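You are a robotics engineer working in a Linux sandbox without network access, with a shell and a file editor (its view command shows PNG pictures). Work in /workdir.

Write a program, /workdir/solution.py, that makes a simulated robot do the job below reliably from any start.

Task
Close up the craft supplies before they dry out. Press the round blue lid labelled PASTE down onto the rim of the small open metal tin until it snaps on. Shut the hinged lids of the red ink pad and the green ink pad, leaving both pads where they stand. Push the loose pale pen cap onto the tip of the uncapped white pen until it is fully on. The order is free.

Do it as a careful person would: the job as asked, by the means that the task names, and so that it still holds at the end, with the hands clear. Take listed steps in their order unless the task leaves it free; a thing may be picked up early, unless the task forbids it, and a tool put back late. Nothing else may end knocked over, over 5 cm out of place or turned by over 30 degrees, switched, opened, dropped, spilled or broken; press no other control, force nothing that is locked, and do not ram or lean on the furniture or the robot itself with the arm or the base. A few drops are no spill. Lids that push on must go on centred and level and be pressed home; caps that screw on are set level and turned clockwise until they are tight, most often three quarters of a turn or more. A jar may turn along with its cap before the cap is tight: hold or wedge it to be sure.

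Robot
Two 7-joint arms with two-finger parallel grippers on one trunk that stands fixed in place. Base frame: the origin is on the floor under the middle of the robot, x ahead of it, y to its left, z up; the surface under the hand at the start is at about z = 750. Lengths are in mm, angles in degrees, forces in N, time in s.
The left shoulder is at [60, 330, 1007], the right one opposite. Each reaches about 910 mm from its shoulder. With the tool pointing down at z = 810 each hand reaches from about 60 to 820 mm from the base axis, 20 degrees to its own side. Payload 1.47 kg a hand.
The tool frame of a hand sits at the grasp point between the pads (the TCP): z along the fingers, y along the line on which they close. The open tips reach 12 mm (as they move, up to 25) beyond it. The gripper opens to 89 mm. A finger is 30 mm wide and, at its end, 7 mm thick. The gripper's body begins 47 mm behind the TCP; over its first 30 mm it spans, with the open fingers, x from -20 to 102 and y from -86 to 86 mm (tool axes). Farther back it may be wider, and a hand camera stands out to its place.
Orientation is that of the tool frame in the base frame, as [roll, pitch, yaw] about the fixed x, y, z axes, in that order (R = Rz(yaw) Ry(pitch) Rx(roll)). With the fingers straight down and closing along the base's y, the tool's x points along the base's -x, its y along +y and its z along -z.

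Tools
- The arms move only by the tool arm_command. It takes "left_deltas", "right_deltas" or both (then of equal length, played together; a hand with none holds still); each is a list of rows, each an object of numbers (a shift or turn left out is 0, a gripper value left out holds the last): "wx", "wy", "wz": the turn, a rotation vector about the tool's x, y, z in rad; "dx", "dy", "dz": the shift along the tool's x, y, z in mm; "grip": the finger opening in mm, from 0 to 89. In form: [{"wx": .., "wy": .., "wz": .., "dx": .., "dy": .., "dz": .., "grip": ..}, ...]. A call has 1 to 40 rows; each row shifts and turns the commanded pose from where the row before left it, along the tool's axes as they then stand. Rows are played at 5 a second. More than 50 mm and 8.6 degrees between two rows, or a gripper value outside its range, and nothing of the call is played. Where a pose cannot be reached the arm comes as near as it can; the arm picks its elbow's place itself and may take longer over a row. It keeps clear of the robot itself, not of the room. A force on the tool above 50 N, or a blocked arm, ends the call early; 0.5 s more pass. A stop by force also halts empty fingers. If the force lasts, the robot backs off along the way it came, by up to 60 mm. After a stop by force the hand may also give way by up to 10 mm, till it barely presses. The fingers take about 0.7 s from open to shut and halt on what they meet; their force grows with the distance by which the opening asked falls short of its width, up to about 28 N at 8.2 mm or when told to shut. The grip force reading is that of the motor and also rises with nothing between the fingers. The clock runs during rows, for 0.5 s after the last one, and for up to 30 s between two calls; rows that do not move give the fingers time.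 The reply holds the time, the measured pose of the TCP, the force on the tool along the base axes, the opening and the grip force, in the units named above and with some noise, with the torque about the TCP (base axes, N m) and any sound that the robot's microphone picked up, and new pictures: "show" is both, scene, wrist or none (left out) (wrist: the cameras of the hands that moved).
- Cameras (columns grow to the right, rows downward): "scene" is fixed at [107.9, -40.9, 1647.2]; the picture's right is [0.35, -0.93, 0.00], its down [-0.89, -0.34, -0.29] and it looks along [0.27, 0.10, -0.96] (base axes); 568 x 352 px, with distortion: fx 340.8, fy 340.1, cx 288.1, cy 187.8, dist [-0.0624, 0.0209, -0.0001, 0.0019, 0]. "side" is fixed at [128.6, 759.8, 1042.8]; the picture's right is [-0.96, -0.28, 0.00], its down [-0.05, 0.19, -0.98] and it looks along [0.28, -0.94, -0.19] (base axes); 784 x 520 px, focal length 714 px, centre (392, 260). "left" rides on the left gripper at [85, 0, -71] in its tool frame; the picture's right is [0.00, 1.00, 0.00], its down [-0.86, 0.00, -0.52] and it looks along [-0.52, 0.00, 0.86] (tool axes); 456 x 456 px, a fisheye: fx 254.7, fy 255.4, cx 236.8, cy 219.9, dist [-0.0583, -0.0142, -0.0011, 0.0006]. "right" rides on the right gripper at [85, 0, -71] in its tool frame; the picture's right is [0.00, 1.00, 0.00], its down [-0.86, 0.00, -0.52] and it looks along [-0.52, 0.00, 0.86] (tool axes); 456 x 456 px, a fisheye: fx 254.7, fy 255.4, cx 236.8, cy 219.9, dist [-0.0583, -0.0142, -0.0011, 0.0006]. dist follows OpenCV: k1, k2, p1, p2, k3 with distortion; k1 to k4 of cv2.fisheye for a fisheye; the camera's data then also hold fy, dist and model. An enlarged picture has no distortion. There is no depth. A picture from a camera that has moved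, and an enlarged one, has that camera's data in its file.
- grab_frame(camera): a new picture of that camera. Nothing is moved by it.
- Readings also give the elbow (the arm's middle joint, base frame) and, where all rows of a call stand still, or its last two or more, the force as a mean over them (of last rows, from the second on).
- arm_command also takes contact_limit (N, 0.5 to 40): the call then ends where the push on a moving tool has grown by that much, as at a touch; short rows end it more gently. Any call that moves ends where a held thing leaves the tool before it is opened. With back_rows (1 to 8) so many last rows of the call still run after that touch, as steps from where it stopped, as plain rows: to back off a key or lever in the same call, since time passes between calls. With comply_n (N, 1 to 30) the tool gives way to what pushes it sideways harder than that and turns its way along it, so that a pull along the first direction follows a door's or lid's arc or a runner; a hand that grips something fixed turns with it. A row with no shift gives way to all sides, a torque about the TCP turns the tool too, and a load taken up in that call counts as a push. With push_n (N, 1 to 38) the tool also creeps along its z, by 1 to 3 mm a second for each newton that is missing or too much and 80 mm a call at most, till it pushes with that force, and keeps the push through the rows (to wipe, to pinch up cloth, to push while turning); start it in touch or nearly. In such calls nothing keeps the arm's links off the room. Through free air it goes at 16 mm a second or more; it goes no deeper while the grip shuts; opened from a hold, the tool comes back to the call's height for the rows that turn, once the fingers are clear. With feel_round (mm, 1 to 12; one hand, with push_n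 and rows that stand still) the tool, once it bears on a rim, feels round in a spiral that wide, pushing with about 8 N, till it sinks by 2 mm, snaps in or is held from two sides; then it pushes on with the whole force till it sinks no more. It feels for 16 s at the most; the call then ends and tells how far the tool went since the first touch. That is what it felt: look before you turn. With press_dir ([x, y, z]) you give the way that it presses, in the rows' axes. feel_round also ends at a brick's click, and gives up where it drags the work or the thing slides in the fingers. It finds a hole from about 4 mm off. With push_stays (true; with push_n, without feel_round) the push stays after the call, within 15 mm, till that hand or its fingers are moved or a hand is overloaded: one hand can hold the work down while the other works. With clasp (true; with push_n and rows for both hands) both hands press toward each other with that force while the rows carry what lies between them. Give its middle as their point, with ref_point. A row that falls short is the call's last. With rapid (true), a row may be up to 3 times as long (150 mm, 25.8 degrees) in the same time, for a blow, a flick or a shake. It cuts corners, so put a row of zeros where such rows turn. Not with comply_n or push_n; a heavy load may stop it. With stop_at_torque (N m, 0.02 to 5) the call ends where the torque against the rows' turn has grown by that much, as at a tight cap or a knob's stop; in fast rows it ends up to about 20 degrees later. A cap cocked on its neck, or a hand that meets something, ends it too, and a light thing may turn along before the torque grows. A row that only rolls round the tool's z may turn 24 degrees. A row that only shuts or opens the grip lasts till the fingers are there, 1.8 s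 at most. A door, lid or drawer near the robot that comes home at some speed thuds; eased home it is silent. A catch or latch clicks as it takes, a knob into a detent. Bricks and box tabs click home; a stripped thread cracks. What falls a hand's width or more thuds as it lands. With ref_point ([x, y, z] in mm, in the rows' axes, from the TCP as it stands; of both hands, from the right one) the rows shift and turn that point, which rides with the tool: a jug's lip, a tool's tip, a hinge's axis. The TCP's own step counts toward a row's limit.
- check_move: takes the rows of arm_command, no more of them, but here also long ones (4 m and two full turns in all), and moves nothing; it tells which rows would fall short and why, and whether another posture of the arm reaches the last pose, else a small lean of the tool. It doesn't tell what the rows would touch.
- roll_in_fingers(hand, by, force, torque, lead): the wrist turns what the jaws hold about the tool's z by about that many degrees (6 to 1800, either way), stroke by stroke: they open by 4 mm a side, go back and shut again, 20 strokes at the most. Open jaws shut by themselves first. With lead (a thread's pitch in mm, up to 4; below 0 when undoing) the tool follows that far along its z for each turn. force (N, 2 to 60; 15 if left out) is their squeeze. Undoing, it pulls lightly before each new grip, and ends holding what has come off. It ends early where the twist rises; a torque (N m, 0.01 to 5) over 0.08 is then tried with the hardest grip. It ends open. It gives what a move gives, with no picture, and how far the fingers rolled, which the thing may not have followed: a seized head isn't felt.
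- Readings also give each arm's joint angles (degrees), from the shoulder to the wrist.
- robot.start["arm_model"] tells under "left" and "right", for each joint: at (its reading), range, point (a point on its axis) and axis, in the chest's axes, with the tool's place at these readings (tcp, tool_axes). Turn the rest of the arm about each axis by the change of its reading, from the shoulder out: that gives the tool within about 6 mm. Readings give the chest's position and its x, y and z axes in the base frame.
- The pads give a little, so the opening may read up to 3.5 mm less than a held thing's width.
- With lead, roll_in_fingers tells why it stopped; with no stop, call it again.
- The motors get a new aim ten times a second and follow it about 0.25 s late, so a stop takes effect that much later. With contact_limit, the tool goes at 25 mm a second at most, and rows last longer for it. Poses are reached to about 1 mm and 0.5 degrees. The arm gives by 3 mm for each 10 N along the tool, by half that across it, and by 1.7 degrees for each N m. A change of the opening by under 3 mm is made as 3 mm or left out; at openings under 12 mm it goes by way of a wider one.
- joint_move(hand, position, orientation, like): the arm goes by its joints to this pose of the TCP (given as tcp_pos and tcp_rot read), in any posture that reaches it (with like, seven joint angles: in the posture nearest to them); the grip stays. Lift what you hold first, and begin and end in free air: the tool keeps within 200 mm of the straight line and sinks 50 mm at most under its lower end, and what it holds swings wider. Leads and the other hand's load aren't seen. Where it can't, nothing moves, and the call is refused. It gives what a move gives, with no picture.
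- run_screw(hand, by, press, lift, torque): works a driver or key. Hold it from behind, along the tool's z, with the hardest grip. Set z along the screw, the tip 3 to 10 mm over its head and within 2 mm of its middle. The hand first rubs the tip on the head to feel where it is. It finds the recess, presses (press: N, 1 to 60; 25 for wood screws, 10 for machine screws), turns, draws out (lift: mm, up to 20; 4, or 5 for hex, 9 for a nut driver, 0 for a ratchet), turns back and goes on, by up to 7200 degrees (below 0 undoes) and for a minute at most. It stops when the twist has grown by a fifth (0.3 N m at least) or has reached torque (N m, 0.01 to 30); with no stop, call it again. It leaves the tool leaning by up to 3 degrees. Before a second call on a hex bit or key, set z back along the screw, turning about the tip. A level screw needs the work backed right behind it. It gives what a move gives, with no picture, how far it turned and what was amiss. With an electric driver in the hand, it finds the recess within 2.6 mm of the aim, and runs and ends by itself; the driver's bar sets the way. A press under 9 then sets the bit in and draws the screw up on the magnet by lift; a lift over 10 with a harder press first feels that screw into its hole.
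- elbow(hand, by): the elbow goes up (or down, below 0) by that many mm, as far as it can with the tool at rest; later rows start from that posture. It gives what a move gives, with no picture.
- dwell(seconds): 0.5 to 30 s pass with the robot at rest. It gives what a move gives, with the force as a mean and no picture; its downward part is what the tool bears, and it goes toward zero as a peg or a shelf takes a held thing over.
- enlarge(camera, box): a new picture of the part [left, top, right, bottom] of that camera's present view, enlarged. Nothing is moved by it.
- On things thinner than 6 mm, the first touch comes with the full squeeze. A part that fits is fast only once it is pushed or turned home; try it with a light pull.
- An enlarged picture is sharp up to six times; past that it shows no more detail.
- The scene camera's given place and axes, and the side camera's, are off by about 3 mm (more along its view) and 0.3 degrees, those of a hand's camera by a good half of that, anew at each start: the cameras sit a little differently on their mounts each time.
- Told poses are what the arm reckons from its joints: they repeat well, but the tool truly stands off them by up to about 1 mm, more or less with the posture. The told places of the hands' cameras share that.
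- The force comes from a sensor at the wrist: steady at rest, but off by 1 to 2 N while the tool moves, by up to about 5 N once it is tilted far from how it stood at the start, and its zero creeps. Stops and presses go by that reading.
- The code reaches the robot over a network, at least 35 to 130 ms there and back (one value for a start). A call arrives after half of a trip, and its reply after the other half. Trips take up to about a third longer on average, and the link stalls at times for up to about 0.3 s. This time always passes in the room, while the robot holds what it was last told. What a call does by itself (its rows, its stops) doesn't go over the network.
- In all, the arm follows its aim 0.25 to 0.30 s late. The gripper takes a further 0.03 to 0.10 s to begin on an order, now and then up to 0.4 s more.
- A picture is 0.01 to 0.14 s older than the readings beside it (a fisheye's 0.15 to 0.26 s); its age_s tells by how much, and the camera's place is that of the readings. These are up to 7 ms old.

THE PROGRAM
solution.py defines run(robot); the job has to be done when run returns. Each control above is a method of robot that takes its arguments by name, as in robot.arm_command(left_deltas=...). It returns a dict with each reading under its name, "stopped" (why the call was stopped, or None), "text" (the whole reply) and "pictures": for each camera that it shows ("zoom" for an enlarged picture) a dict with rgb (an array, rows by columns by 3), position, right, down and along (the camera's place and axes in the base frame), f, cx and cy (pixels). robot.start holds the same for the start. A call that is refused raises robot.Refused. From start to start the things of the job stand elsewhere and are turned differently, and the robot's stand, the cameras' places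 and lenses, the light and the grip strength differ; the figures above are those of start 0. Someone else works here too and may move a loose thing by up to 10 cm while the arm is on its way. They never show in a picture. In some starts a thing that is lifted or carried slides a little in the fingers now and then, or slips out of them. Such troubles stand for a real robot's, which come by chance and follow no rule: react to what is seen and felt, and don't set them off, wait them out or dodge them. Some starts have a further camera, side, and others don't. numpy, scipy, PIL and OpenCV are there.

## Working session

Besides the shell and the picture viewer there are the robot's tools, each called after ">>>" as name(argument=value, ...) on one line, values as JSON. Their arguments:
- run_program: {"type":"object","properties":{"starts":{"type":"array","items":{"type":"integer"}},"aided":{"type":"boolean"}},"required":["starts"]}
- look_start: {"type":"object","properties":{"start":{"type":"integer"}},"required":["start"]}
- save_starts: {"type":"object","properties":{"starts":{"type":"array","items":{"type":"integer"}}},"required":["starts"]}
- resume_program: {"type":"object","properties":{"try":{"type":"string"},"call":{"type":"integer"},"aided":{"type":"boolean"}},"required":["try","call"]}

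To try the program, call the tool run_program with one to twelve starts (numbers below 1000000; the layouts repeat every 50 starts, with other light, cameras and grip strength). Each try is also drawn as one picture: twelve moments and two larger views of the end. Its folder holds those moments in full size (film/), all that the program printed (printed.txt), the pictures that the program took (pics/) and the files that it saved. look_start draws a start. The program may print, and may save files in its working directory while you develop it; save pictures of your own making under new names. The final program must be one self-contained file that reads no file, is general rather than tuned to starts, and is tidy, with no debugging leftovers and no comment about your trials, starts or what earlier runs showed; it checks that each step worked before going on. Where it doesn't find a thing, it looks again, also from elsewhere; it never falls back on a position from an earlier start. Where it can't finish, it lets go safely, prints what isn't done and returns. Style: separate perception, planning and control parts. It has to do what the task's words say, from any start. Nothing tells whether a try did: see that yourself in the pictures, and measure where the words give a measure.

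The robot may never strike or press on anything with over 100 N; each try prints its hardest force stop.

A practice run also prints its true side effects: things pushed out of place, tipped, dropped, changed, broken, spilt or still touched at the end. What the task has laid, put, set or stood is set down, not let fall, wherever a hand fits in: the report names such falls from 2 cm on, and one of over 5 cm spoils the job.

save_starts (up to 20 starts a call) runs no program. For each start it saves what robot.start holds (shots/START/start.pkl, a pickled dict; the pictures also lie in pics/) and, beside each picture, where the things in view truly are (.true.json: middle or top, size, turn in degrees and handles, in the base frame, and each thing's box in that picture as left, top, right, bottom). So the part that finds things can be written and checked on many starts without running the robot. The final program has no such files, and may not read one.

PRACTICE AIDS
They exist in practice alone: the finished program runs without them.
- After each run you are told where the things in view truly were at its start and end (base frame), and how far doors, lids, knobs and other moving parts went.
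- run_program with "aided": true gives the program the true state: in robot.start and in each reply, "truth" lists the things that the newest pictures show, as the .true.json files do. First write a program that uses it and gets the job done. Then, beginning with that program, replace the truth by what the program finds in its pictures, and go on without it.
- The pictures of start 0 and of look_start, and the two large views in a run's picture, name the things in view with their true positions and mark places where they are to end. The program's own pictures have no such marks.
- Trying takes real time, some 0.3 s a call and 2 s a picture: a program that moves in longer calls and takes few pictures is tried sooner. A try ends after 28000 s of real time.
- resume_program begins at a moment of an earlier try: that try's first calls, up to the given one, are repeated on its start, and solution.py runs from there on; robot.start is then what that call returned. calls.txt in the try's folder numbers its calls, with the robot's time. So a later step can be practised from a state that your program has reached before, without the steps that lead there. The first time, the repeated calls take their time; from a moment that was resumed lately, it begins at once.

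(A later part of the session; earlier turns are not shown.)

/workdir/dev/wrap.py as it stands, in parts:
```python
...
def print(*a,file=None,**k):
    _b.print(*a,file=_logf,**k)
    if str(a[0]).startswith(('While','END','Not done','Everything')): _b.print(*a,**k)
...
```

```bash
cd /workdir && f(){ sed -n "/END dropped/,/wasn't found\|MEASURE pen/p" runs/032_start$1/log.txt | grep -v -E 'swing|lift_clear|AIMOFF|<look<|LEADS|survey' | cut -c1-190 | sed 's/<put_lid_on<close_tin//' | head -$2; }; f 55 62; echo ------; f 72 36
```

```text
END dropped lid at 45.0
While tin: the lid isn't in the fingers.
#118 207s R rise<release<let_go                [296.8, 145.3, 819.8] y-0.1 F[0.0, -0.1, -0.5] w88.9 
   v137 MEASURE lid [296.0, 145.0, 757.0] -> [304.1, 146.5, 770.5] y0.0 s1.00 o0 ov0 n[21.3, -0.7]  T[303.0, 147.0, 766.0] y44.0 t21
#138 240s R travel<grasp_propped_lid [304.3, 146.4, 816.7] y178.2 F[0.1, -0.3, -0.6] w88.9 
#139 243s R grasp_propped_lid [304.3, 146.4, 782.4] y178.2 F[0.3, 0.2, -0.3] w88.9 
#140 245s R squeeze<close_on<grasp_propped_lid<put_lid_on [304.2, 146.4, 782.7] y178.2 F[0.2, 0.2, -0.2] w68.9 
#141 246s R rise<carry    [304.1, 146.4, 804.7] y178.2 F[0.0, 0.1, -0.9] w68.9 
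#142 250s R turn_to<carry [304.1, 147.0, 804.5] y0.0 F[-0.1, 0.1, -0.7] w68.9 
#143 252s R carry         [333.6, 144.4, 804.9] y-0.1 F[0.1, 0.2, -0.8] w68.9 
   v144 MEASURE tin [251.0, 145.0, 772.0] -> [251.4, 144.0, 772.0] y0.0 s0.96 o0 ov0 n[0.0, 0.0]  T[251.0, 144.0, 761.0] y-153.0 t0
#145 254s R carry         [251.2, 143.8, 804.6] y-0.1 F[0.1, 0.1, -0.4] w68.9 
#146 256s R drop          [285.9, 144.3, 804.4] y-0.1 F[-0.1, 0.0, -0.7] w68.9 
#147 257s R grip<drop     [285.8, 144.3, 804.4] y-0.1 F[0.0, 0.0, -0.6] w88.9 
END dropped lid at 34.0
While tin: the lid isn't in the fingers.
#148 258s R rise<release<let_go                [285.6, 144.2, 820.1] y-0.1 F[0.0, 0.1, -0.6] w88.9 
   v153 MEASURE lid [286.0, 144.0, 757.0] -> [296.5, 150.8, 771.1] y0.0 s1.00 o0 ov0 n[20.4, 3.6]  T[295.0, 150.0, 767.0] y-143.0 t22
#154 268s R travel<grasp_propped_lid [296.6, 150.7, 817.6] y-169.9 F[0.0, -0.2, -0.6] w88.9 
#155 271s R grasp_propped_lid [296.9, 151.1, 783.2] y-169.9 F[-0.1, 0.1, -0.2] w88.9 
#156 273s R squeeze<close_on<grasp_propped_lid<put_lid_on [296.9, 151.1, 783.5] y-169.9 F[-0.1, 0.2, -0.3] w67.5 
#157 275s R rise<carry    [296.6, 150.6, 805.0] y-169.9 F[-0.1, -0.2, -0.6] w67.5 
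#158 279s R turn_to<carry [296.2, 151.0, 805.3] y0.0 F[-0.3, -0.3, -0.1] w67.5 
#159 280s R carry         [333.2, 143.7, 804.6] y-0.1 F[-0.1, -0.1, -0.7] w67.5 
   v160 MEASURE tin [251.0, 144.0, 772.0] -> [248.1, 142.4, 772.0] y0.0 s1.00 o0 ov0 n[0.0, 0.0]  T[248.0, 142.0, 761.0] y-154.0 t0
#161 282s R carry         [247.5, 142.5, 805.6] y0.0 F[-0.4, -0.4, 1.4] w67.5 
   v162 HELD [247.4, 142.5, 793.7] [249.0, 142.7, 794.2] y0.0 s0.81 o0 ov0 n[-17.4, 0.9]  T[249.0, 143.0, 789.0] y28.0 t21
While tin: the lid has slid in the fingers.
#163 284s R carry<set_down<set_aside<let_go    [277.1, 42.7, 805.1] y-0.1 F[0.0, 0.0, -0.6] w67.5 heard: thud
#164 286s R touch_down<set_down<set_aside<let_go [277.7, 42.9, 782.5] y0.0 F[-0.1, -0.1, -0.5] w67.5 CONTACT
#165 287s R touch_down<set_down<set_aside<let_go [277.9, 43.1, 781.8] y-0.1 F[0.0, 0.1, -0.2] w67.5 
#166 288s R touch_down<set_down<set_aside<let_go [277.9, 43.1, 781.8] y-0.1 F[-0.1, -0.1, -0.4] w67.5 CONTACT
#167 289s R touch_down<set_down<set_aside<let_go [278.0, 43.2, 781.8] y0.0 F[-0.4, -0.9, 2.2] w67.5 
#168 290s R touch_down<release<set_down<set_aside [278.1, 43.0, 780.8] y-0.1 F[-0.3, -0.1, -0.7] w67.5 CONTACT
#169 292s R touch_down<release<set_down<set_aside [278.2, 43.0, 780.1] y-0.1 F[0.1, 0.3, -1.0] w67.5 
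#170 293s R touch_down<release<set_down<set_aside [277.8, 42.9, 778.5] y-0.1 F[0.1, 0.0, -0.3] w67.5 CONTACT
#171 294s R touch_down<release<set_down<set_aside [277.8, 43.0, 778.4] y0.0 F[-0.2, -0.9, 2.2] w67.5 
#172 295s R grip<release<set_down<set_aside    [277.8, 43.1, 777.1] y0.0 F[0.0, -0.1, -0.8] w79.4 
#173 296s R rise<release<set_down<set_aside    [278.0, 42.6, 820.9] y0.0 F[0.0, 0.1, -0.7] w80.1 
   v179 MEASURE lid [278.0, 42.0, 757.0] -> [281.0, 43.0, 758.8] y0.0 s1.00 o0 ov0 n[0.7, -0.1]  T[281.0, 43.0, 754.0] y26.0 t0
#180 308s R travel<grasp  [281.2, 43.5, 800.2] y169.9 F[0.0, -0.1, -0.6] w88.9 
#181 310s R touch_down<grasp [281.1, 43.0, 769.7] y169.9 F[0.0, -0.1, -0.6] w88.9 
#182 312s R touch_down<grasp [281.3, 43.2, 762.0] y169.9 F[-0.2, -0.2, -0.2] w88.9 CONTACT
#183 313s R touch_down<grasp [281.4, 43.3, 761.9] y169.9 F[-0.4, -0.8, 2.2] w88.9 
#184 314s R grasp         [281.2, 42.8, 770.3] y169.9 F[0.1, 0.1, -0.7] w88.9 
#185 317s R squeeze<close_on<grasp<put_lid_on  [280.3, 43.1, 770.7] y169.9 F[0.0, 0.0, -0.5] w69.3 
#186 319s R rise<carry    [281.2, 43.4, 805.1] y169.9 F[0.3, 0.0, -0.9] w69.3 
#187 322s R turn_to<carry [281.0, 42.9, 804.8] y-60.1 F[0.1, 0.0, -0.4] w69.3 
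#188 323s R carry         [289.4, 71.9, 804.6] y-60.2 F[0.0, -0.1, -0.7] w69.3 
   v189 MEASURE tin [248.0, 142.0, 772.0] -> None  T[1125.0, -467.0, 30.0] y-158.0 t90
While tin: the tin isn't where it was.
#190 324s R carry<set_down<set_aside<let_go    [299.5, 72.0, 804.6] y-60.2 F[0.1, 0.1, -0.6] w69.3 
#191 326s R touch_down<set_down<set_aside<let_go [299.7, 71.7, 777.9] y-60.2 F[0.0, 0.3, -0.4] w69.3 
#192 328s R touch_down<set_down<set_aside<let_go [299.5, 72.4, 770.8] y-60.2 F[0.2, 0.0, -0.1] w69.3 CONTACT
#193 330s R touch_down<set_down<set_aside<let_go [299.7, 72.7, 770.8] y-60.2 F[0.3, 0.4, 1.8] w69.3 
#194 331s R grip<release<set_down<set_aside    [299.2, 72.2, 769.0] y-60.2 F[-0.1, -0.2, -0.6] w81.2 
#195 332s R rise<release<set_down<set_aside    [299.5, 72.1, 820.0] y-60.2 F[-0.2, 0.2, -0.8] w81.2 
   v215 MEASURE tin [248.0, 142.0, 772.0] -> None  T[1125.0, -467.0, 30.0] y-158.0 t90
   v235 MEASURE tin [248.0, 142.0, 772.0] -> None  T[1125.0, -467.0, 30.0] y-158.0 t90
   v255 MEASURE tin [248.0, 142.0, 772.0] -> None  T[1125.0, -467.0, 30.0] y-158.0 t90
While tin: the tin wasn't found.
------
END dropped lid at 34.0
While tin: the lid isn't in the fingers.
#117 196s L rise<release<let_go                [608.1, 26.1, 820.0] y120.1 F[-0.1, 0.0, -0.4] w88.7 
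   v137 MEASURE lid [608.0, 26.0, 757.0] -> [607.6, 28.2, 771.1] y0.0 s1.00 o0 ov0 n[4.1, 22.9]  T[606.0, 27.0, 768.0] y138.0 t24
#138 227s R travel<grasp_propped_lid [607.6, 28.3, 817.8] y-100.1 F[-0.1, 0.2, -0.2] w88.7 
#139 231s R grasp_propped_lid [607.8, 28.6, 783.4] y-100.1 F[-0.1, 0.4, 1.0] w88.7 
#140 234s R squeeze<close_on<grasp_propped_lid<put_lid_on [612.8, 32.1, 799.4] y-100.7 F[3.7, 2.6, 16.8] w33.2 
While tin: the lid isn't in the fingers.
#141 236s R rise<release<let_go                [608.2, 29.1, 828.4] y-100.2 F[-1.8, -0.6, 10.9] w11.6 
   v147 MEASURE lid [613.0, 32.0, 757.0] -> None  T[374.0, -400.0, 909.0] y-22.0 t93
   v168 MEASURE lid [613.0, 32.0, 757.0] -> None  T[382.0, -200.0, 763.0] y-50.0 t164
   v173 MEASURE lid [381.0, -199.0, 757.0] -> [382.5, -199.9, 766.2] y0.0 s0.81 o0 ov0 n[-9.9, 3.0]  T[382.0, -200.0, 763.0] y-50.0 t164
#176 290s R travel<grasp_propped_lid [382.3, -199.5, 812.7] y163.2 F[0.1, 0.5, 0.0] w88.7 
#177 293s R grasp_propped_lid [382.8, -200.0, 778.2] y163.2 F[0.3, 0.5, 1.3] w88.7 
#178 297s R squeeze<close_on<grasp_propped_lid<put_lid_on [385.6, -197.9, 785.7] y162.7 F[-2.0, 1.7, 14.4] w65.2 
While tin: the lid isn't in the fingers.
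#179 298s R rise<release<let_go                [382.9, -200.4, 806.3] y163.0 F[0.5, 0.5, -0.2] w0.0 stopped in row 3 (right hand): the held thing left the tool; the commanded pose is now the
#180 299s R rise<release<let_go                [382.3, -199.9, 819.9] y163.0 F[0.3, 0.5, -0.2] w0.0 
   v186 MEASURE lid [386.0, -198.0, 757.0] -> [379.1, -208.6, 765.7] y0.0 s0.80 o0 ov0 n[-9.1, 2.7]  T[379.0, -209.0, 763.0] y-51.0 t165
#189 310s R travel<grasp_propped_lid [378.6, -208.6, 812.3] y163.7 F[0.1, 0.5, -0.1] w88.3 
#190 313s R grasp_propped_lid [378.9, -208.7, 777.0] y163.7 F[0.4, 0.6, 0.0] w88.3 
#191 315s R squeeze<close_on<grasp_propped_lid<put_lid_on [378.8, -208.8, 777.3] y163.7 F[0.3, 0.3, 0.1] w69.2 
#192 317s R rise<carry    [379.1, -208.8, 804.6] y163.7 F[0.1, 0.6, -0.4] w69.2 
#193 319s R turn_to<carry [379.2, -208.7, 804.4] y-150.1 F[0.3, 0.4, -0.3] w69.2 
#194 322s R carry         [554.6, -43.9, 804.4] y-150.2 F[0.1, 0.6, -0.2] w69.2 
   v195 MEASURE tin [625.0, -3.0, 772.0] -> None  T[719.0, -10.0, 761.0] y-106.0 t0
While tin: the tin isn't where it was.
#196 323s R carry<set_down<set_aside<let_go    [554.4, -44.1, 804.5] y-150.2 F[0.3, 0.6, -0.2] w69.2 
#197 325s R touch_down<set_down<set_aside<let_go [554.4, -44.1, 777.6] y-150.2 F[0.3, 0.8, -0.1] w69.2 
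#198 327s R touch_down<set_down<set_aside<let_go [555.0, -43.6, 774.3] y-150.2 F[-0.2, 0.6, -0.5] w69.2 CONTACT
#199 328s R touch_down<set_down<set_aside<let_go [554.9, -43.9, 772.8] y-150.2 F[0.0, 0.6, -0.2] w69.2 
#200 330s R touch_down<set_down<set_aside<let_go [554.9, -43.9, 770.6] y-150.2 F[0.0, 0.4, -0.1] w69.2 CONTACT
#201 331s R touch_down<set_down<set_aside<let_go [555.2, -43.6, 770.4] y-150.2 F[0.1, 0.5, 1.2] w69.2 
#202 332s R grip<release<set_down<set_aside    [554.7, -44.1, 769.9] y-150.2 F[0.1, 0.6, -0.2] w80.8 
#203 334s R rise<release<set_down<set_aside    [554.4, -44.0, 820.6] y-150.2 F[0.2, 0.6, -0.1] w80.8 
   v223 MEASURE tin [625.0, -3.0, 772.0] -> None  T[719.0, -10.0, 761.0] y-106.0 t0
```

```bash
cd /workdir && f(){ sed -n "/END dropped/,/wasn't found\|MEASURE pen/p" runs/032_start$1/log.txt | grep -v -E 'swing|lift_clear|AIMOFF|<look<|LEADS|survey' | cut -c1-190 | sed 's/<put_lid_on<close_tin//' | head -$2; }; f 63 66 | grep -v -E 'rise<release|turn_to'; echo -----; f 66 70 | grep -E 'MEASURE|HELD|END|While'; echo ----; f 79 70 | grep -E 'MEASURE|HELD|END|While'
```

```text
END dropped lid at 18.0
While tin: the lid isn't in the fingers.
   v146 MEASURE lid [287.0, 6.0, 757.0] -> [308.5, 8.0, 772.0] y0.0 s1.00 o0 ov0 n[21.8, 2.9]  T[307.0, 7.0, 768.0] y85.0 t23
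   v150 MEASURE lid [308.0, 8.0, 772.0] -> [308.3, 6.2, 771.6] y0.0 s1.00 o0 ov0 n[19.6, -9.8]  T[307.0, 7.0, 768.0] y85.0 t23
#151 242s L travel<grasp_propped_lid [308.4, 6.1, 818.1] y153.3 F[-0.2, -0.2, 0.2] w88.3 
#152 245s L grasp_propped_lid [308.0, 6.2, 783.2] y153.3 F[-0.3, -0.2, 0.1] w88.3 
#153 248s L squeeze<close_on<grasp_propped_lid<put_lid_on [308.2, 6.2, 783.5] y153.2 F[0.0, -0.3, 0.0] w9.2 
While tin: the lid isn't in the fingers.
   v159 MEASURE lid [308.0, 6.0, 757.0] -> None  T[259.0, 63.0, 754.0] y-93.0 t180
   v166 MEASURE lid [260.0, 62.0, 757.0] -> [258.8, 63.0, 757.7] y0.0 s0.88 o0 ov0 n[-2.6, 1.7]  T[259.0, 63.0, 754.0] y-93.0 t180
#167 266s R travel<grasp  [258.7, 63.2, 799.8] y-120.2 F[-0.6, 0.0, 0.6] w88.8 
#168 268s R touch_down<grasp [258.4, 63.4, 769.3] y-120.2 F[-0.3, 0.2, 0.7] w88.8 
#169 270s R touch_down<grasp [258.5, 63.5, 762.4] y-120.2 F[-0.4, 0.1, 1.0] w88.8 CONTACT
#170 271s R touch_down<grasp [258.6, 63.5, 762.2] y-120.2 F[-0.3, -0.7, 2.9] w88.8 
#171 272s R grasp         [258.6, 63.1, 770.8] y-120.2 F[-0.3, -0.3, 0.2] w88.8 
#172 275s R squeeze<close_on<grasp<put_lid_on  [258.6, 63.2, 771.1] y-120.2 F[-0.1, -0.3, 0.3] w68.1 
#173 277s R rise<carry    [258.6, 63.4, 804.8] y-120.2 F[-0.1, -0.2, 0.0] w68.1 
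#175 282s R carry         [346.1, 30.1, 804.4] y20.0 F[-0.5, -0.2, 0.1] w67.6 
   v176 MEASURE tin [269.0, 2.0, 772.0] -> [231.7, -24.4, 772.0] y0.0 s0.67 o0 ov0 n[0.0, 0.0]  T[232.0, -24.0, 761.0] y154.0 t0
#177 284s R carry         [231.9, -24.6, 804.5] y20.0 F[-0.2, -0.3, 0.3] w67.6 
#178 285s R drop          [243.3, -20.2, 804.2] y20.0 F[-0.4, -0.4, 0.2] w67.6 
#179 286s R grip<drop     [243.2, -20.2, 804.2] y20.0 F[-0.1, -0.1, 0.3] w88.3 
END dropped lid at 12.0
While tin: the lid isn't in the fingers.
   v199 MEASURE lid [243.0, -20.0, 757.0] -> [245.1, -22.0, 776.1] y0.0 s0.66 o0 ov0 n[2.9, 0.1]  T[246.0, -23.0, 776.0] y51.0 t180
#200 317s R travel<grasp_propped_lid [245.0, -21.9, 822.2] y169.8 F[0.0, -0.2, 0.7] w88.3 
#201 321s R grasp_propped_lid [244.9, -21.8, 788.0] y169.9 F[-0.3, 0.1, 0.7] w88.3 
#202 323s R squeeze<close_on<grasp_propped_lid<put_lid_on [244.9, -21.9, 788.4] y169.9 F[-0.4, -0.4, 0.7] w69.2 
#203 324s R rise<carry    [245.0, -21.6, 805.0] y169.9 F[0.1, -0.1, 0.3] w69.2 
#205 329s R carry         [272.0, -95.1, 804.7] y-60.3 F[0.0, -0.1, 0.4] w68.1 
   v206 MEASURE tin [232.0, -24.0, 772.0] -> [232.6, -23.5, 772.0] y0.0 s0.99 o0 ov0 n[0.0, 0.0]  T[232.0, -24.0, 761.0] y154.0 t0
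#207 331s R carry         [232.3, -23.2, 804.9] y-59.9 F[-0.1, 0.0, 0.6] w68.1 
   v208 HELD [232.3, -23.2, 793.2] [231.6, -21.7, 798.9] y0.0 s0.79 o0 ov0 n[1.4, -1.3]  T[231.0, -22.0, 793.0] y175.0 t180
#209 332s R centre_lid    [233.2, -24.4, 791.3] y-59.9 F[0.1, 0.1, 0.3] w68.1 
   v210 HELD [233.2, -24.4, 779.6] [232.4, -22.9, 785.4] y0.0 s0.79 o0 ov0 n[1.3, -1.6]  T[232.0, -23.0, 780.0] y175.0 t180
#211 334s R touch_down    [233.3, -24.4, 788.1] y-59.9 F[-0.4, -0.4, 0.7] w68.1 CONTACT
#212 335s R touch_down    [233.5, -24.0, 788.0] y-59.9 F[-0.1, 0.0, 2.6] w68.1 
#213 336s R put_lid_on<close_tin               [233.4, -23.9, 788.1] y-60.0 F[-1.1, -0.7, 5.4] w68.1 
#214 337s R grip          [233.2, -24.3, 788.0] y-60.0 F[-0.3, -0.1, 0.5] w80.0 
   v220 MEASURE lid [233.0, -24.0, 776.0] -> [232.3, -22.7, 779.5] y0.0 s0.82 o0 ov0 n[-1.6, -1.8]  T[232.0, -23.0, 776.0] y174.0 t180
While tin: the lid doesn't sit on the tin.
   v223 MEASURE lid [232.0, -23.0, 779.0] -> [232.2, -22.6, 779.3] y0.0 s0.86 o0 ov0 n[-1.6, -1.8]  T[232.0, -23.0, 776.0] y174.0 t180
#226 355s R travel<grasp_propped_lid [232.6, -23.0, 825.5] y-40.2 F[-0.2, 0.0, 0.9] w88.8 
#227 358s R grasp_propped_lid [232.5, -22.2, 791.0] y-40.2 F[-0.2, -0.1, 0.9] w88.8 
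#228 361s R squeeze<close_on<grasp_propped_lid<put_lid_on [232.5, -22.2, 791.4] y-40.2 F[-0.3, 0.1, 1.0] w68.8 
#229 363s R rise<carry    [232.6, -22.3, 805.2] y-40.2 F[-0.1, -0.3, 0.3] w69.2 
#231 366s R carry         [273.6, -94.1, 805.0] y-59.8 F[-0.2, -0.2, 0.4] w68.8 
   v232 MEASURE tin [233.0, -24.0, 772.0] -> [232.7, -23.6, 772.0] y0.0 s0.96 o0 ov0 n[0.0, 0.0]  T[232.0, -24.0, 761.0] y154.0 t0
#233 368s R carry         [232.5, -23.1, 804.0] y-59.8 F[-0.1, 0.0, 0.5] w68.8 
   v234 HELD [232.5, -23.1, 792.4] [232.8, -23.4, 794.8] y0.0 s0.86 o0 ov0 n[0.7, -1.1]  T[233.0, -24.0, 789.0] y155.0 t180
#235 369s R centre_lid    [232.7, -23.9, 796.2] y-59.8 F[-0.3, -0.3, 0.5] w68.8 
   v236 HELD [232.7, -23.9, 784.6] [233.0, -24.3, 787.1] y0.0 s0.84 o0 ov0 n[0.8, -1.2]  T[233.0, -25.0, 782.0] y155.0 t180
#237 370s R touch_down    [232.7, -23.7, 791.8] y-59.8 F[-0.1, -0.2, 0.4] w68.8 
#238 371s R touch_down    [232.7, -23.5, 791.3] y-59.8 F[-0.3, -0.2, 0.8] w68.8 CONTACT
#239 372s R touch_down    [232.9, -23.3, 791.3] y-59.8 F[-0.2, -0.7, 3.1] w68.8 
#240 373s R put_lid_on<close_tin               [233.1, -23.0, 791.1] y-59.8 F[-0.7, -1.1, 5.5] w68.8 
#241 375s R grip          [233.0, -23.2, 791.1] y-59.8 F[0.0, -0.1, 0.8] w80.7 
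   v247 MEASURE lid [233.0, -24.0, 776.0] -> [232.8, -23.4, 779.3] y0.0 s0.87 o0 ov0 n[-1.5, -2.1]  T[233.0, -24.0, 776.0] y155.0 t180
While tin: the lid doesn't sit on the tin.
   v251 MEASURE lid [233.0, -23.0, 779.0] -> [233.2, -23.3, 781.5] y0.0 s0.90 o0 ov0 n[-0.6, 0.0]  T[233.0, -24.0, 776.0] y155.0 t180
-----
END dropped lid at 45.0
While tin: the lid isn't in the fingers.
   v136 MEASURE lid [470.0, 83.0, 757.0] -> [475.7, 81.1, 771.0] y0.0 s1.00 o0 ov0 n[20.2, -3.7]  T[474.0, 81.0, 766.0] y53.0 t21
   v143 MEASURE tin [425.0, 92.0, 772.0] -> [425.7, 91.8, 772.0] y0.0 s0.93 o0 ov0 n[0.0, 0.0]  T[425.0, 92.0, 761.0] y-92.0 t0
END dropped lid at 18.0
While tin: the lid isn't in the fingers.
   v151 MEASURE lid [416.0, 107.0, 757.0] -> [416.0, 113.0, 772.9] y0.0 s0.78 o0 ov0 n[-8.3, 14.6]  T[416.0, 114.0, 768.0] y9.0 t23
   v158 MEASURE tin [426.0, 92.0, 772.0] -> [433.5, 79.3, 772.0] y0.0 s0.92 o0 ov0 n[0.0, 0.0]  T[433.0, 79.0, 761.0] y-91.0 t0
   v160 HELD [433.4, 79.6, 793.0] None  T[434.0, 80.0, 788.0] y83.0 t24
While tin: the lid has slid in the fingers.
   v176 MEASURE lid [613.0, 50.0, 757.0] -> [614.0, 51.1, 759.2] y0.0 s1.00 o0 ov0 n[0.3, -0.0]  T[614.0, 51.0, 754.0] y83.0 t0
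   v186 MEASURE tin [434.0, 79.0, 772.0] -> None  T[513.0, 80.0, 761.0] y-86.0 t0
While tin: the tin isn't where it was.
   v212 MEASURE tin [434.0, 79.0, 772.0] -> None  T[513.0, 80.0, 761.0] y-86.0 t0
   v216 MEASURE tin [515.0, 79.0, 772.0] -> [513.9, 80.1, 772.0] y0.0 s1.00 o0 ov0 n[0.0, 0.0]  T[513.0, 80.0, 761.0] y-86.0 t0
   v220 MEASURE lid [357.0, 107.0, 757.0] -> [357.5, 106.3, 758.7] y0.0 s1.00 o0 ov0 n[0.7, 0.2]  T[358.0, 106.0, 754.0] y104.0 t0
   v230 MEASURE tin [514.0, 80.0, 772.0] -> [513.9, 80.4, 772.0] y0.0 s0.97 o0 ov0 n[0.0, 0.0]  T[513.0, 80.0, 761.0] y-86.0 t0
----
END dropped lid at 58.0
While tin: the lid isn't in the fingers.
   v136 MEASURE lid [414.0, 43.0, 757.0] -> [406.0, 40.3, 758.5] y0.0 s1.00 o0 ov0 n[0.3, 0.1]  T[407.0, 40.0, 754.0] y-129.0 t0
   v146 MEASURE tin [472.0, 53.0, 772.0] -> [472.5, 53.4, 772.0] y0.0 s0.96 o0 ov0 n[0.0, 0.0]  T[473.0, 53.0, 761.0] y-12.0 t0
END dropped lid at 12.0
While tin: the lid isn't in the fingers.
   v155 MEASURE lid [461.0, 51.0, 757.0] -> [436.6, 47.7, 772.9] y0.0 s0.78 o0 ov0 n[-17.3, -5.1]  T[436.0, 49.0, 768.0] y-153.0 t24
   v158 MEASURE lid [437.0, 48.0, 773.0] -> [436.1, 48.0, 772.6] y0.0 s0.83 o0 ov0 n[-17.5, -4.8]  T[436.0, 49.0, 768.0] y-153.0 t24
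   v166 MEASURE tin [472.0, 53.0, 772.0] -> [472.5, 53.4, 772.0] y0.0 s0.97 o0 ov0 n[0.0, 0.0]  T[473.0, 53.0, 761.0] y-12.0 t0
   v168 HELD [472.3, 54.2, 793.4] None  T[472.0, 54.0, 788.0] y-157.0 t24
While tin: the lid has slid in the fingers.
   v186 MEASURE lid [653.0, 4.0, 757.0] -> [653.7, 5.4, 758.3] y0.0 s1.00 o0 ov0 n[0.7, -0.4]  T[654.0, 5.0, 754.0] y-159.0 t0
   v196 MEASURE tin [472.0, 53.0, 772.0] -> [498.7, 51.6, 772.0] y0.0 s1.00 o0 ov0 n[0.0, 0.0]  T[499.0, 52.0, 761.0] y-10.0 t0
   v198 HELD [498.5, 51.0, 792.1] [498.5, 51.0, 792.0] y0.0 s0.96 o0 ov0 n[0.1, -0.2]  T[499.0, 51.0, 787.0] y-110.0 t0
   v200 HELD [498.1, 52.2, 786.4] [498.0, 52.1, 786.3] y0.0 s0.97 o0 ov0 n[0.1, -0.2]  T[498.0, 52.0, 781.0] y-110.0 t0
   v211 MEASURE lid [499.0, 52.0, 776.0] -> [498.7, 51.5, 775.6] y0.0 s1.00 o0 ov0 n[0.9, 0.1]  T[499.0, 51.0, 772.0] y-110.0 t0
```

```bash
cd /workdir && python3 - <<'E'
import glob,re,numpy as np
rows=[]
for f in sorted(glob.glob('runs/0[23]*/log.txt')):
    if '/030_' in f or '/032_' in f: continue
    for l in open(f):
        m=re.search(r'HELD \[(.*?)\] \[(.*?)\] .* n\[(.*?)\].* t(\d+)',l)
        if m:
            a,b,n=(np.array(eval(m.group(k))) for k in (1,2,3)); rows.append((f[5:-8],np.round(b-a,1),n,int(m.group(4)))); break
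print(len(rows))
for r in rows:
    if np.linalg.norm(r[1])>1.6 or r[3]>1: print(r)
E
```

```text
39
('024_start55', array([ 0.5, -0.1,  1.8]), array([-0.7, -0.1]), 0)
```

```bash
cd /workdir && wc -l src/*.py && cat dev/build.sh && cat src/e_job.py
```

```text
   85 src/a_head.py
  435 src/b_perception.py
  235 src/c_planning.py
  410 src/d_control.py
  339 src/e_job.py
 1504 total
#!/bin/sh
cd /workdir; cat src/[a-e]_*.py "$@" > solution.py; python3 -m py_compile solution.py; wc -l solution.py

class Job:
    """The four things to close, each tried until it is seen and heard to be closed."""

    ATTEMPTS = 12
    GRIP = {                            # opening to come down with, width, tips' height
        "lid": (OPEN, 2 * LID_RADIUS + 1, 1.6), "pen": (22.0, 8.8, 1.2), "cap": (22.0, 10.5, 0.3)}

    def __init__(self, robot):
        self.rig = Rig(robot)
        self.hands = {name: Hand(self.rig, name) for name in SIDE}
        self.eyes = Eyes(self.hands)
        self.tin_found = False
        self.slant = 9.0                # how far the pen has to point sideways for both arms to fit

    def run(self):
        steps = {"shutting the green ink pad": lambda: self.shut_pad("green pad"),
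                 "shutting the red ink pad": lambda: self.shut_pad("red pad"),
                 "closing the paste tin": self.close_tin,
                 "capping the pen": self.cap_pen}
        self.attempt("looking over the table", lambda: self.eyes.survey(list(SEEN_AT)))
        undone = [title for title, step in steps.items() if not self.attempt(title, step)]
        for hand in self.hands.values():
            self.attempt("clearing the hands", hand.park)
        print("Not done: " + ", ".join(undone) if undone else "Everything is closed.")

    def attempt(self, title, step):
        self.rig.sounds.clear()
        for count in range(self.ATTEMPTS):
            try:
                if count % 3 == 2:
                    self.eyes.survey([])
                step()
                return True
            except Setback as setback:
                print(f"While {title}: {setback}.")
                self.let_go()
        return False

    def let_go(self):
        """Set down whatever is held and lift both hands clear."""
        for hand in sorted(self.hands.values(), key=lambda hand: hand.holding is not None):
            for action in (self.set_aside, self.release, Hand.lift_clear):
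                try:
                    action(hand)
                except Setback as setback:
                    print(f"While letting go: {setback}.")

    # Picking up and setting down

    def grasp(self, hand, name, point, yaw):
        """Grip a thing that lies on the table, the finger tips just clear of it."""
        opening, width, height = self.GRIP[name]
        floor = TABLE + tip_reach(opening)
        hand.travel(at_height(point, floor + 38), yaw)
        hand.grip(opening)
        touch = hand.touch_down(floor)
        if touch is None or touch > floor + 4:
            raise Setback(f"the fingers didn't come down beside the {name}")
        z = touch + tip_reach(width) - tip_reach(opening) + height
        hand.move(at_height(point, z), axes=tool_down(yaw))
        self.close_on(hand, name)

    def close_on(self, hand, name):
        hand.squeeze(self.GRIP[name][1])
        hand.holding = name
        self.check_hold(hand)

    def holds(self, hand):
        return hand.holding is not None and abs(hand.opening - self.GRIP[hand.holding][1]) < 3

    def check_hold(self, hand):
        name = hand.holding
        if name and not self.holds(hand):
            hand.holding = None
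            self.eyes.places[name] = Place(at_height(hand.position, TABLE + SEEN_AT[name]), hand.yaw)
            raise Setback(f"the {name} isn't in the fingers")

    def carry(self, hand, point, yaw, height=0.0):
        """Carry the held thing over a point, no higher than what lies on the way calls for."""
        name = hand.holding
        sweep = {"lid": 60, "pen": PEN_HALF + 8, "cap": CAP_HOLD + 8}[name]
        top = self.eyes.layout(name).highest(hand.position, point, sweep)
        z = TABLE + max(top + 7, height) + tip_reach(hand.opening) + 1.5
        try:
            hand.rise(z, step=10)
            self.check_hold(hand)
            hand.turn_to(yaw, step=12)
            hand.move(at_height(point, hand.aim[2]), axes=tool_down(yaw), step=20)
        finally:
            self.check_hold(hand)

    def set_down(self, hand, place):
        """Carry the held thing to a bare place and lay it there; False if the place is taken."""
        name = hand.holding
        self.carry(hand, place.centre, place.yaw)
        hand.touch_down(TABLE + tip_reach(hand.opening) + 1.5)
        if hand.clearance > 15:
            self.eyes.clutter |= covers(name, place, MAP, 15)
            return False
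        self.release(hand)
        self.eyes.note(name, replace(place, centre=at_height(place.centre, TABLE + SEEN_AT[name])))
        return True

    def set_aside(self, hand, hands=()):
        """Lay what a hand has lifted on the nearest bare place, in reach of these hands too."""
        name = hand.holding
        if self.holds(hand) and (hand.clearance > 12 or hands):
            for _ in range(4):
                here = Place(hand.position, hand.yaw)
                place = free_place(self.eyes.layout(name), name, here, [hand.name, *hands])
                if self.set_down(hand, place or here):
                    return

    def release(self, hand):
        if hand.holding:
            if self.holds(hand) and hand.clearance > 12:
                hand.touch_down(hand.position[2] - 30)
            hand.grip(min(OPEN, hand.opening + 12))
            hand.holding = None
        hand.rise(TABLE + 70, step=15)

    # The ink pads

    def shut_pad(self, name):
        pad = self.eyes.locate(name)
        hand = self.eyes.take(easiest_hand(pad.centre))
        yaw = min((pad.yaw, pad.yaw + 180), key=lambda yaw: strain(hand.name, pad.centre, yaw))
        front = pad.along(-16 if pad.opening > PAD_AJAR else 0)
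        path = pad_sweep(pad) if pad.opening > PAD_AJAR else [at_height(front, TABLE + 75)]
        hand.travel(at_height(path[0], TABLE + 115), yaw)
        hand.grip(30)
        hand.move(*path, step=8, contact_limit=25)
        hand.move(at_height(front, hand.aim[2] + 8), step=10)
        shut = TABLE + PAD_HINGE_HEIGHT + PAD_LID_THICKNESS + tip_reach(30)
        free = hand.force
        if hand.touch_down(shut) is None:
            raise Setback(f"the {name} wasn't under the fingers")
        load = hand.press(free)
        pad = self.eyes.locate(name)
        if pad.opening > PAD_AJAR or not (self.rig.heard_latch() or load > 38):
            raise Setback(f"the {name} hasn't latched")

    # The paste tin

    def close_tin(self):
        places = self.eyes.places
        if not self.tin_found:
            self.eyes.locate("tin")
            self.tin_found = True
        lid = self.locate_lid()
        if not self.lid_sits(lid):
            self.put_lid_on(lid)
            lid = self.locate_lid()
            if not self.lid_sits(lid):
                raise Setback("the lid doesn't sit on the tin")
        hand = self.eyes.take(easiest_hand(lid.centre))
        yaw = lid_grip_yaw(self.eyes.layout("lid", "tin"), hand.name, lid.centre)
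        hand.travel(lid.centre + 50 * UP, yaw)
        hand.grip(0)
        free = hand.force
        if hand.touch_down(lid.centre[2] + tip_reach(0)) is None:
            raise Setback("the tin wasn't under the fingers")
        load = hand.press(free)
        lid = self.eyes.locate("lid", self.lid_viewpoint)
        places["tin"] = replace(places["tin"], centre=at_height(lid.centre, TABLE + TIN_HEIGHT))
        if not (self.lid_sits(lid) and (self.rig.heard_latch() or load > 38)):
            raise Setback("the lid hasn't snapped on")

    def lid_sits(self, lid):
        return lid_is_seated(lid, self.eyes.places["tin"], 6 if self.rig.heard_latch() else 3)

    def lid_viewpoint(self, lid):
        tin = self.eyes.places["tin"]
        hand = easiest_hand(lid.centre, tin.centre) or easiest_hand(lid.centre) or "right"
        layout = self.eyes.layout("lid", "tin" if gap(lid.centre, tin.centre) < 20 else "lid")
        return [hand], [lid_grip_yaw(layout, hand, lid.centre)]

    def locate_lid(self):
        return self.eyes.locate("lid", self.lid_viewpoint)

    def put_lid_on(self, lid):
        tin = self.eyes.places["tin"]
        (name,), (yaw,) = self.lid_viewpoint(lid)
        hand = self.eyes.take(name)
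        if lid.centre[2] < TABLE + LID_HEIGHT + 4 and tilt(lid.normal) < 6:
            self.grasp(hand, "lid", lid.centre, yaw)
        else:
            self.grasp_propped_lid(hand, lid, yaw)
        if not np.isfinite(strain(hand.name, at_height(tin.centre, TABLE + 45))):
            self.set_aside(hand, [other(hand.name)])
            raise Setback("the lid had to be passed to the other hand")

        clear = TIN_HEIGHT + 8
        look = (clear + tip_reach(hand.opening) - CAMERA_MOUNT[2] - TIN_HEIGHT, 2)
        yaw = lid_carry_yaw(self.eyes.layout("lid", "tin"), hand.name, hand.position, tin, look)
        self.carry(hand, look_position(tin.centre, yaw, look), yaw, clear)
        tin = measure(hand.view(tin.centre, 42, 45), "tin", tin.centre)
        if tin is None:
            self.tin_found = False
            raise Setback("the tin isn't where it was")
        self.eyes.note("tin", tin)
        self.carry(hand, tin.centre, yaw, clear)
        self.centre_lid(hand, tin)
        hand.touch_down(hand.position[2] - 12)
        self.check_hold(hand)
        hand.shift(-1.0 * UP)
        hand.grip(min(OPEN, hand.opening + 12))
        hand.holding = None
        self.eyes.note("lid", Place(tin.centre + 4.5 * UP))

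    def grasp_propped_lid(self, hand, lid, yaw):
        """Grip a lid that lies on something else, across the axis about which it leans."""
        if tilt(lid.normal) > 4:
            slope = bearing(lid.normal)
            yaw = min((slope, slope + 180), key=lambda yaw: strain(hand.name, lid.centre, yaw))
        z = max(lid.centre[2] - LID_HEIGHT, TABLE) + tip_reach(2 * LID_RADIUS) + 1.5
        hand.travel(at_height(lid.centre, z + 35), yaw)
        hand.grip(OPEN)
        hand.move(at_height(lid.centre, z), step=3, contact_limit=5)
        self.close_on(hand, "lid")

    def centre_lid(self, hand, tin):
        """Bring the lid, as it is seen to sit in the fingers, level and centred just over the rim."""
        goal = tin.centre + (LID_HEIGHT + 5) * UP
        for _ in range(3):
            held = hand.position + (tip_reach(hand.opening) + 1.6 - LID_HEIGHT) * hand.axes[:, 2]
            lid = measure_lid(hand.view(held, 48, 48), Place(held))
            self.check_hold(hand)
            if lid is None or tilt(lid.normal) > 15:
                raise Setback("the lid has slid in the fingers")
            if gap(lid.centre, goal) < 1 and tilt(lid.normal) < 2.5 and lid.centre[2] < goal[2] + 2:
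                return
            level = turn(*np.cross(lid.normal, UP) * np.degrees(1) * (tilt(lid.normal) >= 2.5))
            hand.move(goal + level @ (hand.aim - lid.centre), axes=level @ hand.aim_axes, step=4)

    # The pen

    def locate_pen(self):
        return self.eyes.locate("pen", lambda pen: ([capping_hand(pen)], [pen.yaw + 180]))

    def cap_pen(self):
        pen = self.locate_pen()
        if pen.overlap >= CAP_HOME - 3 and self.rig.heard_latch():
            return
        if not suits_capping(self.eyes.layout("pen", "cap"), pen, 3, self.slant):
            pen = self.make_room(pen)
        worker = self.eyes.take(capping_hand(pen))
        helper = self.hands[other(worker.name)]
        if pen.overlap:
            self.grasp(worker, "cap", pen.along(PEN_HALF - pen.overlap + CAP_HOLD), pen.yaw + 180)
        else:
            self.bring_cap(worker, pen)
        try:
            self.back_pen(helper, pen)
            load = self.push_cap_on(worker, helper, pen)
        except NoWay:
            self.slant += 12
            raise
        self.release(helper)
        self.release(worker)
        pen = self.locate_pen()
        if pen.overlap < CAP_HOME - 4 or not (self.rig.heard_latch() or load > 35):
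            raise Setback("the cap isn't fully on")

    def make_room(self, pen):
        """Lay the pen where both hands can get at it."""
        layout = self.eyes.layout("pen", "cap" if pen.overlap else "pen")
        site = pen_site(layout, pen, self.slant + 8)
        if site is None:
            raise Setback("there is no room to cap the pen")
        hand = self.eyes.take(easiest_hand(pen.centre, site.centre))
        flip = min((0, 180), key=lambda flip: sum(
            strain(hand.name, at_height(place.centre, TABLE + 45), place.yaw + flip)
            for place in (pen, site)))
        self.grasp(hand, "pen", pen.centre, pen.yaw + flip)
        if not self.set_down(hand, replace(site, yaw=site.yaw + flip)):
            raise Setback("something lies where the pen was to go")
        self.eyes.note("pen", site)
        pen = self.locate_pen()
        if not suits_capping(self.eyes.layout("pen", "cap"), pen, 3, self.slant):
            raise Setback("the pen didn't stay where it was laid")
        return pen

    def bring_cap(self, worker, pen):
        """Fetch the cap and hold it on the table, its mouth before the pen's tip."""
        def viewpoint(cap):
            too_far = strain(worker.name, cap.centre) > 40
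            return [easiest_hand(cap.centre) if too_far else worker.name], [cap.yaw]

        cap = self.eyes.locate("cap", viewpoint)
        hand = self.eyes.take(viewpoint(cap)[0][0])
        self.grasp(hand, "cap", cap.along(CAP_HALF - CAP_HOLD, left=cap.clip), cap.yaw)
        if hand is not worker:
            self.set_aside(hand, [worker.name])
            raise Setback("the cap had to be passed to the other hand")
        off_axis = cap.clip * (worker.opening / 2 - CAP_RADIUS)     # the clip is gripped too
        self.carry(worker, pen.along(PEN_HALF + 6 + CAP_HOLD, left=-off_axis), pen.yaw + 180)
        worker.pivot(CAP_LIP, cap_axes(pen, CAP_DIP))
        floor = TABLE - (worker.aim_axes @ CAP_LIP)[2]
        touch = worker.touch_down(floor)
        self.check_hold(worker)
        self.eyes.note("cap", Place(pen.along(PEN_HALF + 6 + CAP_HALF), pen.yaw + 180))
        if touch is None or abs(touch - floor) > 4:
            raise Setback("the cap has slid in the fingers")
        worker.move(at_height(worker.aim, touch + 0.7))

    def back_pen(self, helper, pen):
        """Check that the pen hasn't been moved, and set the shut fingers behind it."""
        helper.travel(at_height(pen.along(-BACKSTOP - 25), TABLE + 150), pen.yaw)
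        helper.grip(OPEN)
        if not pen.overlap:
            seen = measure(helper.view(pen.centre, 80, 30), "pen", pen.centre)
            if seen is None or gap(seen.centre, pen.centre) > 5 or abs(wrap(seen.yaw - pen.yaw)) > 3:
                raise Setback("the pen isn't where it was")
        helper.grip(0)
        floor = TABLE + tip_reach(0)
        helper.move(at_height(pen.along(-BACKSTOP - 8), floor + 38))
        touch = helper.touch_down(floor)
        if touch is None or touch > floor + 4:
            raise Setback("the fingers didn't come down behind the pen")
        z = touch + 1
        helper.move(at_height(helper.aim, z), at_height(pen.along(-BACKSTOP), z), step=4)

    def push_cap_on(self, worker, helper, pen):
        """Slide the cap on against the backing hand; returns the push at the end."""
        capper = Capper(worker, helper, pen)
        self.rig.sounds.clear()
        self.eyes.capped_yaw = pen.yaw
        try:
            if pen.overlap < CAP_NECK + 3:
                capper.thread()
            return capper.push_home()
        finally:
            capper.relax()


def run(robot):
    Job(robot).run()
```

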